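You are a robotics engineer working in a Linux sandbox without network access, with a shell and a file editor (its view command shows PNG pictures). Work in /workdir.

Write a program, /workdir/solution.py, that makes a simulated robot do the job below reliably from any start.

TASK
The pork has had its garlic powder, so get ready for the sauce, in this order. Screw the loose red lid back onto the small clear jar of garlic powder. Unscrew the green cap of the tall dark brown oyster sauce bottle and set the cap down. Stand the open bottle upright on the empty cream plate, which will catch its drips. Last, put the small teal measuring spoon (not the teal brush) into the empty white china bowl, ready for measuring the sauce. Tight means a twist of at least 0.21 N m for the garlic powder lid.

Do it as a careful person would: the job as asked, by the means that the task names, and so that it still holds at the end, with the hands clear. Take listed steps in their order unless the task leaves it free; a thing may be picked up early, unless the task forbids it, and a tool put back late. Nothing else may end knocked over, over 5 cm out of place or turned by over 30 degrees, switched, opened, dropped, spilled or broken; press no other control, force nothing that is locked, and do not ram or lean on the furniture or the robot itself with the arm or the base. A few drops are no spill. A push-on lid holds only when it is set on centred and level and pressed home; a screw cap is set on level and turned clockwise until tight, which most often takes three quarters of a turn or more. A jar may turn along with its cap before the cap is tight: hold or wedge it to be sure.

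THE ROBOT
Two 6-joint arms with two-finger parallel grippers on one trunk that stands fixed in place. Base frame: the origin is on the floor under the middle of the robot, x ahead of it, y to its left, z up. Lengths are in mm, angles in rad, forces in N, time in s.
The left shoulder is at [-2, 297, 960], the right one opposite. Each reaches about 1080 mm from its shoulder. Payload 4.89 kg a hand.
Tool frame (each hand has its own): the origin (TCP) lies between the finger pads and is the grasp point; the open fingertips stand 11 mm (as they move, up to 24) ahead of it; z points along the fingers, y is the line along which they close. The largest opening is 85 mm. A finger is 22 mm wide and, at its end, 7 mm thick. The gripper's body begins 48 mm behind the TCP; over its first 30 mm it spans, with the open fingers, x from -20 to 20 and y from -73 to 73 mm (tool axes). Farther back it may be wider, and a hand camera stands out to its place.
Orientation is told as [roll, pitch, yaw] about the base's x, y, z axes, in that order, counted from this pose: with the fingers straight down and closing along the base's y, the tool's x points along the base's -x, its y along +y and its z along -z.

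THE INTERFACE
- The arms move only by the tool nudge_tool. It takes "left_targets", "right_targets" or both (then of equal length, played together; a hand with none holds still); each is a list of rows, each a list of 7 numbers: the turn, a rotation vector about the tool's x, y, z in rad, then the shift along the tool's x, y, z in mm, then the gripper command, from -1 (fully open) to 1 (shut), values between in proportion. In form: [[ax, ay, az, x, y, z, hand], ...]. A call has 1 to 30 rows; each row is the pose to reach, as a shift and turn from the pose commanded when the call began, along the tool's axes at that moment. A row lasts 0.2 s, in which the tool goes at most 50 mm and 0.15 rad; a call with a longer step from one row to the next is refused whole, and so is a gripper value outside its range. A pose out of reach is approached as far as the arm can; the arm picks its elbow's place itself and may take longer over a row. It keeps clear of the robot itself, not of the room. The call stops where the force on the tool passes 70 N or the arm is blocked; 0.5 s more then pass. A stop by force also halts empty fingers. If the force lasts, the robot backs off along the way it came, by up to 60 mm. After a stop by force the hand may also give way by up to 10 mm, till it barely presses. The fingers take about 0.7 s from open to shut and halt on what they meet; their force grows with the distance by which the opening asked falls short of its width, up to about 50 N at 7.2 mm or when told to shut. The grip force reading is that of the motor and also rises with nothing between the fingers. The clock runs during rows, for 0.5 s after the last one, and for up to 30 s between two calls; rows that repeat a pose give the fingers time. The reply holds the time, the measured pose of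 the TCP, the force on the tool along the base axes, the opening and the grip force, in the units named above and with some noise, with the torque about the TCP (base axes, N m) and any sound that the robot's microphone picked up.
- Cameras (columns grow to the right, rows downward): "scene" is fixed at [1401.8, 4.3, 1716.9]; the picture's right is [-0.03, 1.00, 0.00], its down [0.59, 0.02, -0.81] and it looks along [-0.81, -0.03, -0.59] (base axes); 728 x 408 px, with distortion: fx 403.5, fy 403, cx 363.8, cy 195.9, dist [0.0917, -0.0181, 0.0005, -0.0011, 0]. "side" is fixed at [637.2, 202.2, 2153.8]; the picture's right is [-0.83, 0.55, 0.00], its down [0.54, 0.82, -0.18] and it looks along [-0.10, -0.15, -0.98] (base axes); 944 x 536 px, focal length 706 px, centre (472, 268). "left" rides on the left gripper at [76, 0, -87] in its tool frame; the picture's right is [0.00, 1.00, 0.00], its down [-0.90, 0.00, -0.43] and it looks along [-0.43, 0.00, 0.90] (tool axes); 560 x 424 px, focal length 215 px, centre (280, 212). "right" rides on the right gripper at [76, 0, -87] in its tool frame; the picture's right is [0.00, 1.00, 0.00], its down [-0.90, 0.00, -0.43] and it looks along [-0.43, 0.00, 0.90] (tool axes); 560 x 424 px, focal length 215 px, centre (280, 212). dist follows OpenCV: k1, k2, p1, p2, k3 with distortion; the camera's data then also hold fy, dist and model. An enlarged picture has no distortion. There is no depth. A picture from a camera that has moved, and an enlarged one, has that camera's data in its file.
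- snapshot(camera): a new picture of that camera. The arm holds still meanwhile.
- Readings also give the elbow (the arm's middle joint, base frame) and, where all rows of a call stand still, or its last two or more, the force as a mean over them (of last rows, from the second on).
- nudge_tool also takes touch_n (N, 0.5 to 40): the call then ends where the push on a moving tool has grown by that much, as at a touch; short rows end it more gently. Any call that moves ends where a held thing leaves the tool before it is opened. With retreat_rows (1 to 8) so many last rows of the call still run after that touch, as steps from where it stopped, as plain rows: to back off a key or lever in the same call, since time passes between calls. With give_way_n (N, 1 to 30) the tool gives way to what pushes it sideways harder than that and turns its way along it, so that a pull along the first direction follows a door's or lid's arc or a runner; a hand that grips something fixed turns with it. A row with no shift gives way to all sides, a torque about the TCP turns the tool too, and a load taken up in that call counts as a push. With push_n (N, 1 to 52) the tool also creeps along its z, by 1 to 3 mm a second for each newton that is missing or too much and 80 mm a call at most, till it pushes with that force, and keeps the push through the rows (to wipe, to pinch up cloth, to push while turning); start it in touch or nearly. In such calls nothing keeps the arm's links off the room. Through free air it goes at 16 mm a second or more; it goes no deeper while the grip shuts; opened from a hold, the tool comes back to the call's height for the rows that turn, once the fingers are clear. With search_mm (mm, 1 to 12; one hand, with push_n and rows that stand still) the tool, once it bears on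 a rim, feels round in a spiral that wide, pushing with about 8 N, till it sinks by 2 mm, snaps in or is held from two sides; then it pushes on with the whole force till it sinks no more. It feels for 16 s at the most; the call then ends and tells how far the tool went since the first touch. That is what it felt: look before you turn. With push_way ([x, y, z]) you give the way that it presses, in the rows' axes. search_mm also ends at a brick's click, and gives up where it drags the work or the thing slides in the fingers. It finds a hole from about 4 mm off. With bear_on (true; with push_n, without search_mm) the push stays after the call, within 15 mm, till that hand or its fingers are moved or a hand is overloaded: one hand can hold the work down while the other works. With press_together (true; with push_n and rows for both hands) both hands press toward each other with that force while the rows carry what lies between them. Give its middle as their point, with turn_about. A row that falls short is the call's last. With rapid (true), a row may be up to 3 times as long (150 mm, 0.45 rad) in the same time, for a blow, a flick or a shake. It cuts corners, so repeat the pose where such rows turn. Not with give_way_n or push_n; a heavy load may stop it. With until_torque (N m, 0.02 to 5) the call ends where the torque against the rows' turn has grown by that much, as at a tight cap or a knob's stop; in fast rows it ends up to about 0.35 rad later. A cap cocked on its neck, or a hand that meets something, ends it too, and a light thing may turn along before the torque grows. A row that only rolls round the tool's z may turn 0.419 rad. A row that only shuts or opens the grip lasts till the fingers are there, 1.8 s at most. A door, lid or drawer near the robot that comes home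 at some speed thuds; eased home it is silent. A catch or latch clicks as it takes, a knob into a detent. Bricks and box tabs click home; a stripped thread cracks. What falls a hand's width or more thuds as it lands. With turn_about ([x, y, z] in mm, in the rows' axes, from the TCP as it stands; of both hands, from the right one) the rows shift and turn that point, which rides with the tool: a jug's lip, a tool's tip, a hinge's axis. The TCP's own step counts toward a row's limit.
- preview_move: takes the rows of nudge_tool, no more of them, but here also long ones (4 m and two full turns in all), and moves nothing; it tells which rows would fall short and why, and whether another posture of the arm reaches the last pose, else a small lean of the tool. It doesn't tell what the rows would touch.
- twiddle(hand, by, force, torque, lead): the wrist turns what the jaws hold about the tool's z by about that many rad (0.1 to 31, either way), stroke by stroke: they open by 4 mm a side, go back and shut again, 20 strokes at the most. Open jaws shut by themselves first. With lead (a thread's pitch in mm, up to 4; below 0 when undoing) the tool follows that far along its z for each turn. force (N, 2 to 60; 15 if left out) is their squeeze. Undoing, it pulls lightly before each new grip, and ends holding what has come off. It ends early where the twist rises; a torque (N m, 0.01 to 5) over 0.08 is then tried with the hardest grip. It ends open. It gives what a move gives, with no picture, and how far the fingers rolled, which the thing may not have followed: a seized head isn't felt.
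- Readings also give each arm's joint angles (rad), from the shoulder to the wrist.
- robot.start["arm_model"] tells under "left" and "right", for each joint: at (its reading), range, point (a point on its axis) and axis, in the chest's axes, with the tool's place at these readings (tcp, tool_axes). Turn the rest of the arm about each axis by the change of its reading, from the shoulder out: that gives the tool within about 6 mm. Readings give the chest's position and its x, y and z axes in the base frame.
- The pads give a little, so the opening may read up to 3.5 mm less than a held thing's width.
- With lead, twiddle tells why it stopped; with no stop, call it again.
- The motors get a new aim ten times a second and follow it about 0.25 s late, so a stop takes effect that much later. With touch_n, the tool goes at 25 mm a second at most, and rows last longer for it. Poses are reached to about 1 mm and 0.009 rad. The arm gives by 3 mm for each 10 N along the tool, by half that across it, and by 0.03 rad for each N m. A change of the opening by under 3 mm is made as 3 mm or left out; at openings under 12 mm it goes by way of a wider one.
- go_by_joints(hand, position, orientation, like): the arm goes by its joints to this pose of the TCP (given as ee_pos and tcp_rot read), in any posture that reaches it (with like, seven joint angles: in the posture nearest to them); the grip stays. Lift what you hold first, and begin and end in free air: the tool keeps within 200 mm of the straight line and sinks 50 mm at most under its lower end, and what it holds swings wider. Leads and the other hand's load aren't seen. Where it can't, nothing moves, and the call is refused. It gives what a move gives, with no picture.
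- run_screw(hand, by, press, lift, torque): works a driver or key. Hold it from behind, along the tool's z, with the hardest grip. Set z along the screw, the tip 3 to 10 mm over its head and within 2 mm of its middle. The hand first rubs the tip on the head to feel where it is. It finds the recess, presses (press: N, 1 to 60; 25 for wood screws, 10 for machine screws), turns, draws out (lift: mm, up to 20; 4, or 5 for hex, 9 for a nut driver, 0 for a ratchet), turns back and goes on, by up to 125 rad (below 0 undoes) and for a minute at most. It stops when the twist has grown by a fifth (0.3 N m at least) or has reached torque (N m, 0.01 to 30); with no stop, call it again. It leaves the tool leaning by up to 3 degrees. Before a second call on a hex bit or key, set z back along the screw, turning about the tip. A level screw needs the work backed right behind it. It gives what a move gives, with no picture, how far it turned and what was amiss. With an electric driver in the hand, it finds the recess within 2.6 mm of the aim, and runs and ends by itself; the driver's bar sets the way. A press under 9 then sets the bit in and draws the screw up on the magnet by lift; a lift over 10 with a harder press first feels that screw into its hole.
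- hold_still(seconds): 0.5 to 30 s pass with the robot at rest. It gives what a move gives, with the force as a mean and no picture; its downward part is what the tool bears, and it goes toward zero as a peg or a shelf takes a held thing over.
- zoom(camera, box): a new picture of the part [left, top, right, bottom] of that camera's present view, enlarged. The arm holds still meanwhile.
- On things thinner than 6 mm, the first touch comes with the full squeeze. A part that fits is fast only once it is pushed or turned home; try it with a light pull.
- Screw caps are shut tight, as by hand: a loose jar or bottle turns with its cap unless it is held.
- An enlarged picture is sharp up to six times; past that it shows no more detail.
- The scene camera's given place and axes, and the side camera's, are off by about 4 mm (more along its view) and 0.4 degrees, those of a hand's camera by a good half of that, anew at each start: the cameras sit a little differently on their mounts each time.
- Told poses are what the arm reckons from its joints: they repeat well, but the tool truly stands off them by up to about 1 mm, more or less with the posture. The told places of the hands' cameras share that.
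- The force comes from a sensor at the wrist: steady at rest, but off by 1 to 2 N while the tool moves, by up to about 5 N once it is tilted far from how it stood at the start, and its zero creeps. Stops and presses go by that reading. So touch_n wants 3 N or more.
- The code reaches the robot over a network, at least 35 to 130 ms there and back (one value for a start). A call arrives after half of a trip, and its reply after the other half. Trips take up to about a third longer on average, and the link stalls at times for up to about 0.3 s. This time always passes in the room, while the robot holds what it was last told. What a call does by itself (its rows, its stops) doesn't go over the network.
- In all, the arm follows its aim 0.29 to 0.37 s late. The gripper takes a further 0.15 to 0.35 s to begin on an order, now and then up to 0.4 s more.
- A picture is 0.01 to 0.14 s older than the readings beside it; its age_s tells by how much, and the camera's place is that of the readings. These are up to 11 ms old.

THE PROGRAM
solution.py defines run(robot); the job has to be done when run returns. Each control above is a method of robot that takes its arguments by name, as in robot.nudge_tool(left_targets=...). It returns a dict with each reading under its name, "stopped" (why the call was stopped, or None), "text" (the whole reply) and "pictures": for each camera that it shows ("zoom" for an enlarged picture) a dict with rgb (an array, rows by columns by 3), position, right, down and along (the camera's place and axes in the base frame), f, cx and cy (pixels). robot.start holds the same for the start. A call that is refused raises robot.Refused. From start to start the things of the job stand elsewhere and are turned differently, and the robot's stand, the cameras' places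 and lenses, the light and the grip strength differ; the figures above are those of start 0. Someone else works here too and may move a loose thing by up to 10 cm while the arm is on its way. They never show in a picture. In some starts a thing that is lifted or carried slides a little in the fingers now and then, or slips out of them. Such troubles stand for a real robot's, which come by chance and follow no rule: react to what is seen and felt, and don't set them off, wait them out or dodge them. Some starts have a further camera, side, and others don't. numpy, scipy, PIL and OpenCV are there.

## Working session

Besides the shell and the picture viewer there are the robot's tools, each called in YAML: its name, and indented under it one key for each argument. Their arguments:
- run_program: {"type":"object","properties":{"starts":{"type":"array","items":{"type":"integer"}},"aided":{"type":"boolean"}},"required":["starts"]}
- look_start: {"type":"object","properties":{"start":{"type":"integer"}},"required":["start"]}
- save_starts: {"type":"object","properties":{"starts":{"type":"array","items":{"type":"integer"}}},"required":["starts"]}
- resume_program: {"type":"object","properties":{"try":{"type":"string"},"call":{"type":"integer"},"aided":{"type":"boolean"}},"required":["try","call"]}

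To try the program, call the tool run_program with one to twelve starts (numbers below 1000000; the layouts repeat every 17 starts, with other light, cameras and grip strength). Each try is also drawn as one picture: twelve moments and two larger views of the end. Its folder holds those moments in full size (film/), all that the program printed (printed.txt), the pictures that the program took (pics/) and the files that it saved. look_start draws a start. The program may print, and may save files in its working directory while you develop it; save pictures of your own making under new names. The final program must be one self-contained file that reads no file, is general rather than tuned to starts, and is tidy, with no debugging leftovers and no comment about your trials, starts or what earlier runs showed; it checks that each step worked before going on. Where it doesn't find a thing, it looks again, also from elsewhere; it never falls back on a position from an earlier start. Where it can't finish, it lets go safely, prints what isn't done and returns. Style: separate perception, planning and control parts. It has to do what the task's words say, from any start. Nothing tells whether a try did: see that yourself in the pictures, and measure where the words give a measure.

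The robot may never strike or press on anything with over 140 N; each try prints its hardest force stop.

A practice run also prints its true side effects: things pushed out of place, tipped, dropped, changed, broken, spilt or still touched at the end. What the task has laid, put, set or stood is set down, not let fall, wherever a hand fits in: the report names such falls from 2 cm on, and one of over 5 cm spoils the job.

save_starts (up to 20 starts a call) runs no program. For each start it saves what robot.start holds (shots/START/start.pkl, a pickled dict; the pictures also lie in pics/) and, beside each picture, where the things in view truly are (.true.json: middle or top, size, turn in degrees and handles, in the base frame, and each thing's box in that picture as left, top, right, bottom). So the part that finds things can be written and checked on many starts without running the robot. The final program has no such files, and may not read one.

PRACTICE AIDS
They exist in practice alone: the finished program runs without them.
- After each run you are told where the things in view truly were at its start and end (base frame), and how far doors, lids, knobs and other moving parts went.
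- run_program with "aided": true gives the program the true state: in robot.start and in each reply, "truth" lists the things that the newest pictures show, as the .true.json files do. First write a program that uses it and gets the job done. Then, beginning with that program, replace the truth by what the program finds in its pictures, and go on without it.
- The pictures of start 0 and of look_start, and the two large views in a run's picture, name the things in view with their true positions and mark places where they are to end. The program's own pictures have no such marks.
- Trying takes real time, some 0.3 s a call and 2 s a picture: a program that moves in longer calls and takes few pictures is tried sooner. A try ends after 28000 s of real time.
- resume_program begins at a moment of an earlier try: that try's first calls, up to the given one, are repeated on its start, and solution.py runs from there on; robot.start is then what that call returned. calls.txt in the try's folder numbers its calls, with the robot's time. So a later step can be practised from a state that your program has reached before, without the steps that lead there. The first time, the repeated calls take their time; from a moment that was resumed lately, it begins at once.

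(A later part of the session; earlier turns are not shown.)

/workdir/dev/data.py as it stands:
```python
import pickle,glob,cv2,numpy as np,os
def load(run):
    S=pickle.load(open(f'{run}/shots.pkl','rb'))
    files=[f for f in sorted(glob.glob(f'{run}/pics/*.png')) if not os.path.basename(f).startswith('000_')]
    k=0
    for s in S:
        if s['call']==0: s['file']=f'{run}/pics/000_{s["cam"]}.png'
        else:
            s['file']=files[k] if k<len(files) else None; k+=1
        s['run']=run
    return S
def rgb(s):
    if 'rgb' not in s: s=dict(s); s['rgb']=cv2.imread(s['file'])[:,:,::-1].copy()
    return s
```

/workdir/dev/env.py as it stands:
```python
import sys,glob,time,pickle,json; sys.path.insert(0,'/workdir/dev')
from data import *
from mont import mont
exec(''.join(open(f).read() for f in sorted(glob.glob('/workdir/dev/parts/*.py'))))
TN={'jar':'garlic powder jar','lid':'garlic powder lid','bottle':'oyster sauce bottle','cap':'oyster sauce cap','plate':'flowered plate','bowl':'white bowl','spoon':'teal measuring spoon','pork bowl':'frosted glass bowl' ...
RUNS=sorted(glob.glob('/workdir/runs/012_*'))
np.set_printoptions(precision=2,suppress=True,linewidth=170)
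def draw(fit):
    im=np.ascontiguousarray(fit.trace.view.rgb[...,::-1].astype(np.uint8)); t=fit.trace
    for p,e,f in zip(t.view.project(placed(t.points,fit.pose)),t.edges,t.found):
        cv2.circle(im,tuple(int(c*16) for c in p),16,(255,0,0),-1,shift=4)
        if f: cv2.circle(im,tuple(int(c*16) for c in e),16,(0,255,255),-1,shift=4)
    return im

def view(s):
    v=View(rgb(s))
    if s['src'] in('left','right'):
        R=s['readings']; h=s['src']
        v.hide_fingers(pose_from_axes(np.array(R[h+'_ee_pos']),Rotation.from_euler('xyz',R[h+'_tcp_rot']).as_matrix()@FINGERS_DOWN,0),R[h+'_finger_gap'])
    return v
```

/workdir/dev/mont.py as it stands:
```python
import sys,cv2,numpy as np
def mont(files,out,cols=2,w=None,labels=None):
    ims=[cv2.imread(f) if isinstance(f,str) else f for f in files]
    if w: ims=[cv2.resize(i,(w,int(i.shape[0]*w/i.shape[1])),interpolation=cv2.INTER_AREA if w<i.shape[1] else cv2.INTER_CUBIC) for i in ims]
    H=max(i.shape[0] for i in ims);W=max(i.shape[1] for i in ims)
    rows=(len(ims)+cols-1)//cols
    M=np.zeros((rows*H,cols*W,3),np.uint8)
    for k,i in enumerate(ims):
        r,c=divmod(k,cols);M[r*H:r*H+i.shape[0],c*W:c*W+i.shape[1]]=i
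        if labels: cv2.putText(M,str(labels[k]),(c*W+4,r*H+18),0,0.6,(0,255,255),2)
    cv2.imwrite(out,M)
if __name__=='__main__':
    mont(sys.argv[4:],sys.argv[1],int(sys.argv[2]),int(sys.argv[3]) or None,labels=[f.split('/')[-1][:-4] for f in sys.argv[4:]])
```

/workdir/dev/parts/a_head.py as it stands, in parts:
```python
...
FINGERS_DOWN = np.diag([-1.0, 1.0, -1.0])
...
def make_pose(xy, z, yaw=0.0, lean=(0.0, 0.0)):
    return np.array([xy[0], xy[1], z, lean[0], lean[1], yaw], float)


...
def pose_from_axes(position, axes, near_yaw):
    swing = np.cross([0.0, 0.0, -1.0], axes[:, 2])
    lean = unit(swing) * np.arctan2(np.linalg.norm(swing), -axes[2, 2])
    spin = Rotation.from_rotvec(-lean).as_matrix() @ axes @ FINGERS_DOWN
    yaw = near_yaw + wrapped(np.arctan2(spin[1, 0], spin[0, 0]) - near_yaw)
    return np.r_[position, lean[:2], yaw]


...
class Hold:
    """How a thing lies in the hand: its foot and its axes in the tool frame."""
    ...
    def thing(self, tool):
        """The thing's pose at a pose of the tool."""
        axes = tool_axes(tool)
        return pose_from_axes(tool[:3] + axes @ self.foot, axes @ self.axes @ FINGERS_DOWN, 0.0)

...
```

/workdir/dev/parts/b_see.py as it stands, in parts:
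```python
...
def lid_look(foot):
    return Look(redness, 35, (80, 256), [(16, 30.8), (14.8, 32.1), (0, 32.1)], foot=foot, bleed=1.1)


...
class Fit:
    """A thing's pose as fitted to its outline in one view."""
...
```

View /workdir/view/m.png

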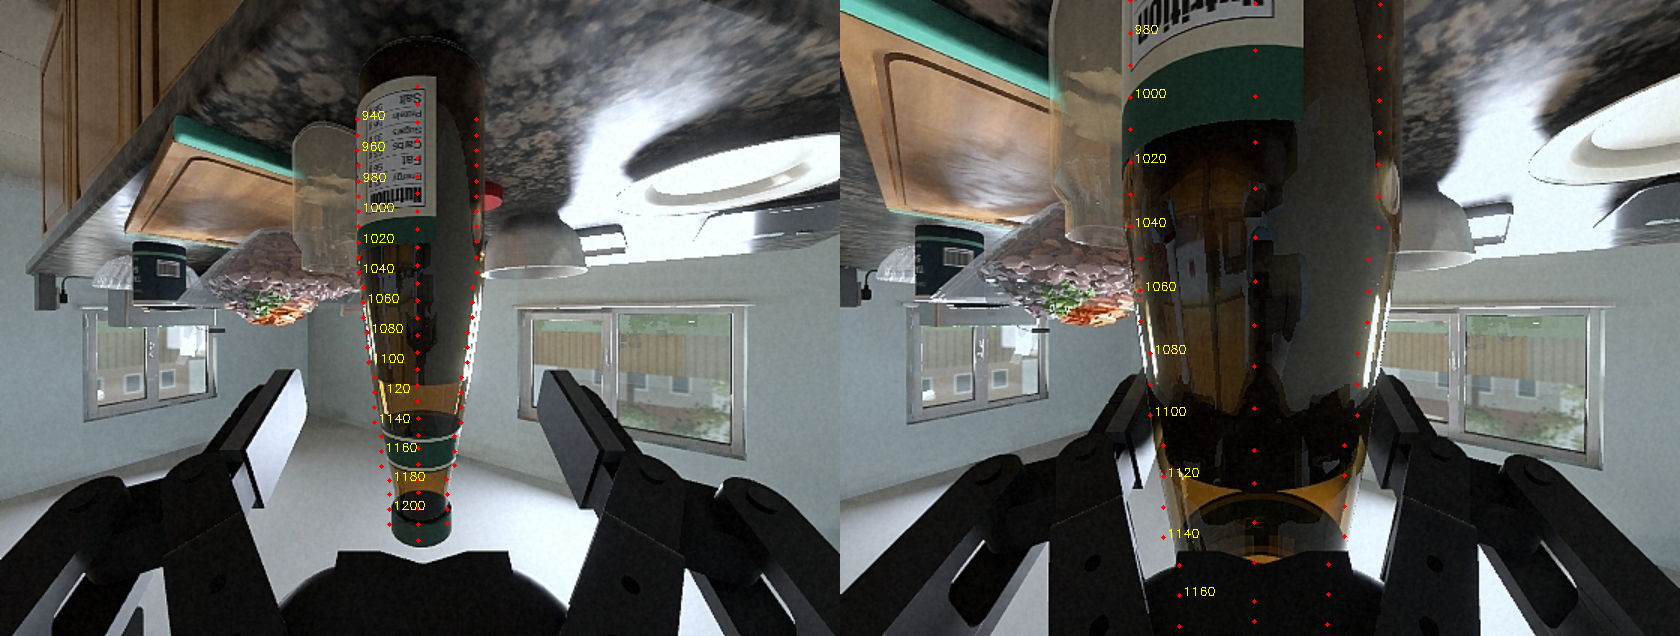

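```bash
cd /workdir/dev; cat > t_held.py <<'E'
from env import *
def tool(s):
    R=s['readings']; return pose_from_axes(np.array(R['right_ee_pos']),Rotation.from_euler('xyz',R['right_tcp_rot']).as_matrix()@FINGERS_DOWN,0)
if __name__=='__main__':
    S=load('../runs/013_start17'); ims=[]
    for s in S:
        if s['tag'].startswith('held'):
            v=view(s); v.mount=np.array([-1.43,.73,-2.74,.0044,-.0024,0]); t=tool(s); e=make_pose(t,t[2]-19.7); e=Hold(make_pose((0,0),934),make_pose((0,0),914.3)).thing(t)
            f=Fit(v,lid_look(914),e,10.,np.array([20,20,6,.15,.15,0])); im=draw(f); im[v.hidden>0]//=2; ims.append(im); print(f.support,Hold(t,f.pose).foot)
    mont(ims,'../view/m.png',2,800)
E
python3 t_held.py
```

```text
0.7530864197530864 [-10.18  -0.31  23.99]
0.8148148148148148 [-1.31  0.56 19.19]
```

View /workdir/view/m.png

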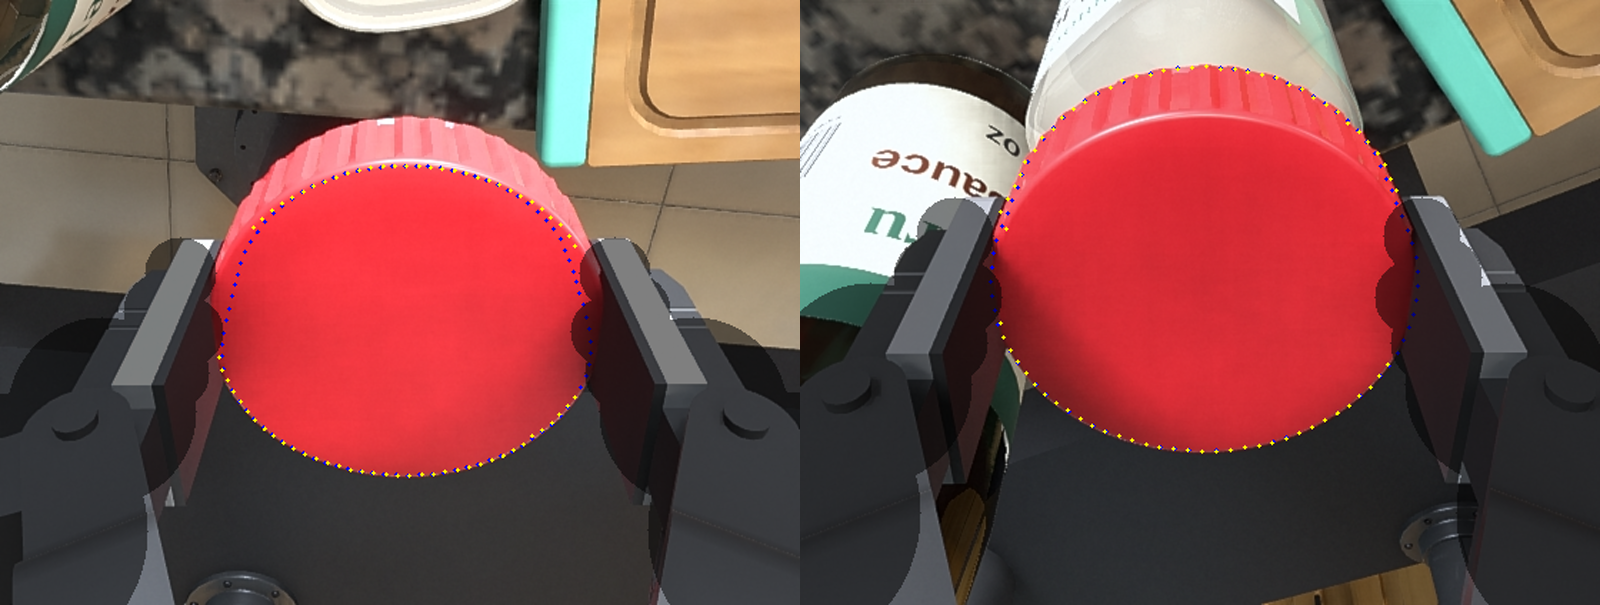

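```bash
cd /workdir; wc -l dev/parts/*.py; cat dev/build.py; ls dev dev/parts runs | head -100
```

```text
  174 dev/parts/a_head.py
  480 dev/parts/b_see.py
  231 dev/parts/c_plan.py
  133 dev/parts/d_ctl.py
  427 dev/parts/e_job.py
 1445 total
import sys,glob
src=''.join(open(f).read() for f in sorted(glob.glob('/workdir/dev/parts/*.py')))
for f in sys.argv[1:]: src+=open(f'/workdir/dev/{f}.py').read()
open('/workdir/solution.py','w').write(src.rstrip('\n')+'\n')
compile(src,'solution','exec')
dev:
build.py
collect.py
data.py
dev_run.py
e1.py
e2.py
e3.py
e4.py
e5.py
e6.py
env.py
hooks.py
kin.py
lib0.py
mont.py
p.sh
parts
t_band.py
t_cal.py
t_coarse.py
t_held.py
t_show.py
t_sp.py
t_tune.py
tuned.pkl

dev/parts:
a_head.py
b_see.py
c_plan.py
d_ctl.py
e_job.py

runs:
002_start0
003_start0
004_start0
005_start0
006_start0
007_start0
008_start0
009_start0
010_start6
010_start7
011_start6
011_start7
012_start17
012_start18
012_start19
012_start20
012_start21
012_start22
012_start23
012_start24
012_start25
013_start17
```

```bash
cd /workdir; cat dev/parts/a_head.py dev/parts/d_ctl.py
```

```text
"""Close the garlic powder, open the oyster sauce, stand it on the plate, put the spoon in the bowl.

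Lengths are in mm, angles in rad, forces in N, all in the robot's base frame.
A tool pose is [x, y, z, lean_x, lean_y, yaw]: from "fingers straight down" the tool is spun by
yaw about the vertical and then leant by the level rotation vector (lean_x, lean_y).

Parts: the things' shapes, geometry, perception, planning, control, and the steps of the job.
"""
import copy
import itertools

import cv2
import numpy as np
from scipy import ndimage, optimize
from scipy.spatial.transform import Rotation

# ======================================================================================
# The things' shapes
# ======================================================================================

COUNTER = 914.0
WORK_AREA = ((300.0, -620.0), (1100.0, 420.0))
LID_RADIUS, LID_HEIGHT = 32.0, 16.0
JAR_RIM = COUNTER + 112.0
LID_HOME = JAR_RIM - 13.0
CAP_RADIUS, CAP_HEIGHT = 20.5, 14.0
CAP_FOOT = COUNTER + 283.0
BAND_RADIUS, BAND_LEVEL = 24.5, 237.0
PLATE_RIM, PLATE_FLOOR = 24.0, 5.0
BOWL_RIM, BOWL_FLOOR = 87.0, 10.0
PORK_BOWL_RADIUS, PORK_BOWL_HEIGHT = 168.0, 141.0
SPOON_HEAD, SPOON_HEAD_RADIUS, SPOON_END = -49.5, 15.5, 65.0

# What the arms keep clear of: stacks of rings (foot and top above the counter, outer and inner radius).
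SOLIDS = {
    "bottle": [(0, 135, 42, 0), (135, 165, 39, 0), (165, 195, 36, 0), (195, 230, 32, 0), (230, 265, 27, 0),
               (265, 298, 22, 0)],
    "jar": [(0, 100, 39, 0), (100, 118, 33, 0)],
    "bowl": [(0, 30, 68, 40), (30, 60, 76, 61), (60, 88, 83, 70)],
    "plate": [(0, 25, 101, 0)],
    "pork bowl": [(0, 55, 115, 0), (55, 85, 138, 0), (85, 112, 156, 0), (112, 142, 170, 0)],
    "brush": [(0, 78, 82, 0), (78, 130, 45, 0)],
}


# ======================================================================================
# Geometry
# ======================================================================================

FINGERS_DOWN = np.diag([-1.0, 1.0, -1.0])


def unit(vector):
    vector = np.asarray(vector, float)
    return vector / np.maximum(np.linalg.norm(vector, axis=-1, keepdims=True), 1e-9)


def heading(angle):
    return np.stack([np.cos(angle), np.sin(angle)], axis=-1)


def bearing(vector):
    return float(np.arctan2(vector[1], vector[0]))


def distance(a, b):
    return float(np.hypot(a[0] - b[0], a[1] - b[1]))


def wrapped(angle):
    return (angle + np.pi) % (2 * np.pi) - np.pi


def make_pose(xy, z, yaw=0.0, lean=(0.0, 0.0)):
    return np.array([xy[0], xy[1], z, lean[0], lean[1], yaw], float)


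def lean_toward(direction, angle):
    """The lean that swings the fingertips toward a level direction."""
    return angle * np.array([direction[1], -direction[0]])


def shifted(pose, shift):
    return pose + np.r_[shift, 0.0, 0.0, 0.0]


def raised(pose, rise):
    return shifted(pose, (0.0, 0.0, rise))


def spun(pose, turn):
    return pose + np.array([0.0, 0.0, 0.0, 0.0, 0.0, turn])


def drawn_back(pose, way):
    return shifted(pose, -way * tool_axes(pose)[:, 2])


def tool_axes(poses):
    """The tool's axes (as columns) for one pose or an array of poses."""
    poses = np.asarray(poses, float)
    lean = Rotation.from_rotvec(poses[..., 3:6] * (1.0, 1.0, 0.0))
    spin = Rotation.from_rotvec(poses[..., 3:6] * (0.0, 0.0, 1.0))
    return (lean * spin).as_matrix() @ FINGERS_DOWN


def pose_from_axes(position, axes, near_yaw):
    swing = np.cross([0.0, 0.0, -1.0], axes[:, 2])
    lean = unit(swing) * np.arctan2(np.linalg.norm(swing), -axes[2, 2])
    spin = Rotation.from_rotvec(-lean).as_matrix() @ axes @ FINGERS_DOWN
    yaw = near_yaw + wrapped(np.arctan2(spin[1, 0], spin[0, 0]) - near_yaw)
    return np.r_[position, lean[:2], yaw]


def placed(points, pose):
    """A thing's own points in the base frame; its pose is told like a tool's, by its foot."""
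    return pose[:3] + points @ (tool_axes(pose) @ FINGERS_DOWN).T


def poses_between(start, goal, step, turn_step):
    """Evenly spaced poses after start, up to and including goal."""
    change = goal - start
    count = max(1.0, np.linalg.norm(change[:3]) / step,
                (np.linalg.norm(change[3:5]) + abs(change[5])) / turn_step)
    count = int(np.ceil(count))
    return start + np.outer(np.arange(1, count + 1) / count, change)


def fingertip_reach(opening):
    """How far the fingertips stand ahead of the TCP at an opening."""
    return float(np.interp(opening, [0, 20, 41, 64, 76, 85], [24, 23.5, 21.5, 17.5, 14, 11]))


def hand_spheres(opening):
    """The gripper and its camera as spheres (x, y, z, radius) in the tool frame."""
    half, tip = opening / 2, fingertip_reach(opening)
    knuckle = 49 + opening / 8
    spheres = [(76, 0, -87, 24), (50, 0, -100, 17), (-38, 0, -88, 22), (-38, 0, -58, 17), (0, 0, -68, 27)]
    spheres += [(0, 0, z, 41) for z in range(-92, -300, -20)]
    for side in (-1, 1):
        spheres += [(x, side * (half + 4), tip - back, 6) for x in (-6, 6) for back in (6, 16)]
        spheres += [(0, side * (half + 9), tip - 30, 13), (0, side * (half + 13), tip - 48, 16),
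                    (0, side * knuckle, -58, 18), (0, side * (knuckle - 16), -72, 21)]
    return np.array(spheres, float)


class Hold:
    """How a thing lies in the hand: its foot and its axes in the tool frame."""

    def __init__(self, tool, thing):
        axes = tool_axes(tool)
        self.foot = (thing[:3] - tool[:3]) @ axes
        self.axes = axes.T @ tool_axes(thing) @ FINGERS_DOWN

    def thing(self, tool):
        """The thing's pose at a pose of the tool."""
        axes = tool_axes(tool)
        return pose_from_axes(tool[:3] + axes @ self.foot, axes @ self.axes @ FINGERS_DOWN, 0.0)

    def tool(self, thing, near_yaw):
        """The tool's pose that gives the thing a pose."""
        axes = tool_axes(thing) @ FINGERS_DOWN @ self.axes.T
        return pose_from_axes(thing[:3] - axes @ self.foot, axes, near_yaw)

    def level(self, xy, z, yaw):
        """The tool's pose, at a spin of its own, that has the thing level with its foot at a place."""
        pose = make_pose(xy, z, yaw)
        pose[3:5] = np.cross(tool_axes(pose) @ self.axes[:, 2], (0.0, 0.0, 1.0))[:2]
        return shifted(pose, -tool_axes(pose) @ self.foot)

    def spheres(self, own):
        """The thing's own spheres (x, y, z, radius) in the tool frame."""
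        return np.c_[self.foot + own[:, :3] @ self.axes.T, own[:, 3]]

# ======================================================================================
# Control
# ======================================================================================

class Setback(Exception):
    """A step did not work; it may be tried again."""


class Hand:
    """Moves one arm and keeps track of the pose that it was last told."""

    def __init__(self, link, side, planner):
        self.link, self.side, self.plan = link, side, planner
        self.opening = self.gap
        self.told = link.pose(side)
        self.hold, self.load = None, None

    def reading(self, name):
        return self.link.readings[f"{self.side}_{name}"]

    @property
    def pose(self):
        return self.link.pose(self.side, self.told[5])

    @property
    def gap(self):
        return self.link.gap(self.side)

    @property
    def force(self):
        return np.array(self.reading("ft_force"), float)

    @property
    def torque(self):
        return np.array(self.reading("ft_torque"), float)

    def rows(self, poses):
        axes = tool_axes(self.told)
        turns = Rotation.from_matrix(axes.T @ tool_axes(poses)).as_rotvec()
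        shifts = (poses[:, :3] - self.told[:3]) @ axes
        grip = np.clip(1 - 2 * self.opening / 85, -1, 1)
        return np.c_[turns, shifts, np.full(len(poses), grip)].tolist()

    def play(self, poses, **options):
        """Run through poses; returns why the arm stopped early, or None."""
        poses = np.atleast_2d(poses)
        while len(poses):
            turned = np.linalg.norm(poses[:, 3:] - self.told[3:], axis=1)
            count = max(1, min(30, int(np.argmax(np.r_[turned, np.inf] > 2.8))))
            part, poses = poses[:count], poses[count:]
            reply = self.link.call("nudge_tool", **{f"{self.side}_targets": self.rows(part)}, **options)
            self.told = part[-1].copy()
            if reply["stopped"]:
                self.told = self.pose
                return reply["stopped"]
        return None

    def go(self, goal, step=40.0, turn_step=0.14, **options):
        return self.play(poses_between(self.told, goal, step, turn_step), **options)

    def feel(self, goal, force=4.0, step=4.0):
        """Go toward a pose; returns whether the hand touched something on the way."""
        return self.go(goal, step, touch_n=force) is not None

    def settle(self, goal, within=0.6, tries=3):
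        """Go to a pose in free air and take out what the readings show to be left over."""
        self.go(goal)
        for _ in range(tries):
            error = goal - self.pose
            level = np.linalg.norm(error[3:]) < 0.011
            if np.linalg.norm(error[:3]) <= within and level:
                break
            if level:
                error[3:] = 0.0
            self.go(self.told + error)
            self.told = goal.copy()

    def travel(self, goal, step=40.0, ignore=()):
        """Go to a pose by a route that is clear of the known things."""
        if goal is None:
            raise Setback(f"no pose with room for the {self.side} hand")
        route = self.plan.route(self.told, goal, self.gap, self.load, ignore)
        if route is None:
            raise Setback(f"no clear way for the {self.side} hand")
        legs = [poses_between(a, b, step, 0.14) for a, b in zip([self.told] + route, route)
                if np.abs(b - a).max() > 1e-6]
        stopped = self.play(np.concatenate(legs)) if legs else None
        if stopped or np.linalg.norm(self.pose[:3] - goal[:3]) > 15:
            self.told = self.pose
            raise Setback(f"the {self.side} hand did not get to its pose: {stopped}")

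    def grip(self, opening):
        """Set the fingers' opening; 0 squeezes whatever is between them."""
        self.opening = opening
        self.play(self.told)

    def rest(self, pose=None):
        """Stand still, here or at a pose close by, so that force and torque are read as means."""
        return self.play(np.tile(self.told if pose is None else pose, (4, 1)))

    def take(self, thing, spheres):
        """Note that the hand holds a thing that now has a pose."""
        self.hold = Hold(self.pose, thing)
        self.load = self.hold.spheres(spheres)

    def release(self, opening):
        self.grip(opening)
        self.hold, self.load = None, None


class Link:
    """The robot's controls, with the newest readings kept."""

    def __init__(self, robot):
        self.robot = robot
        self.readings = robot.start

    def call(self, control, **arguments):
        try:
            reply = getattr(self.robot, control)(**arguments)
        except self.robot.Refused as refusal:
            raise Setback(f"{control} was refused: {refusal}") from refusal
        if "left_ee_pos" in reply:
            self.readings = reply
        return reply

    def pose(self, side, near_yaw=0.0):
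        axes = Rotation.from_euler("xyz", self.readings[f"{side}_tcp_rot"]).as_matrix() @ FINGERS_DOWN
        return pose_from_axes(np.array(self.readings[f"{side}_ee_pos"], float), axes, near_yaw)

    def gap(self, side):
        return float(self.readings[f"{side}_finger_gap"])
```

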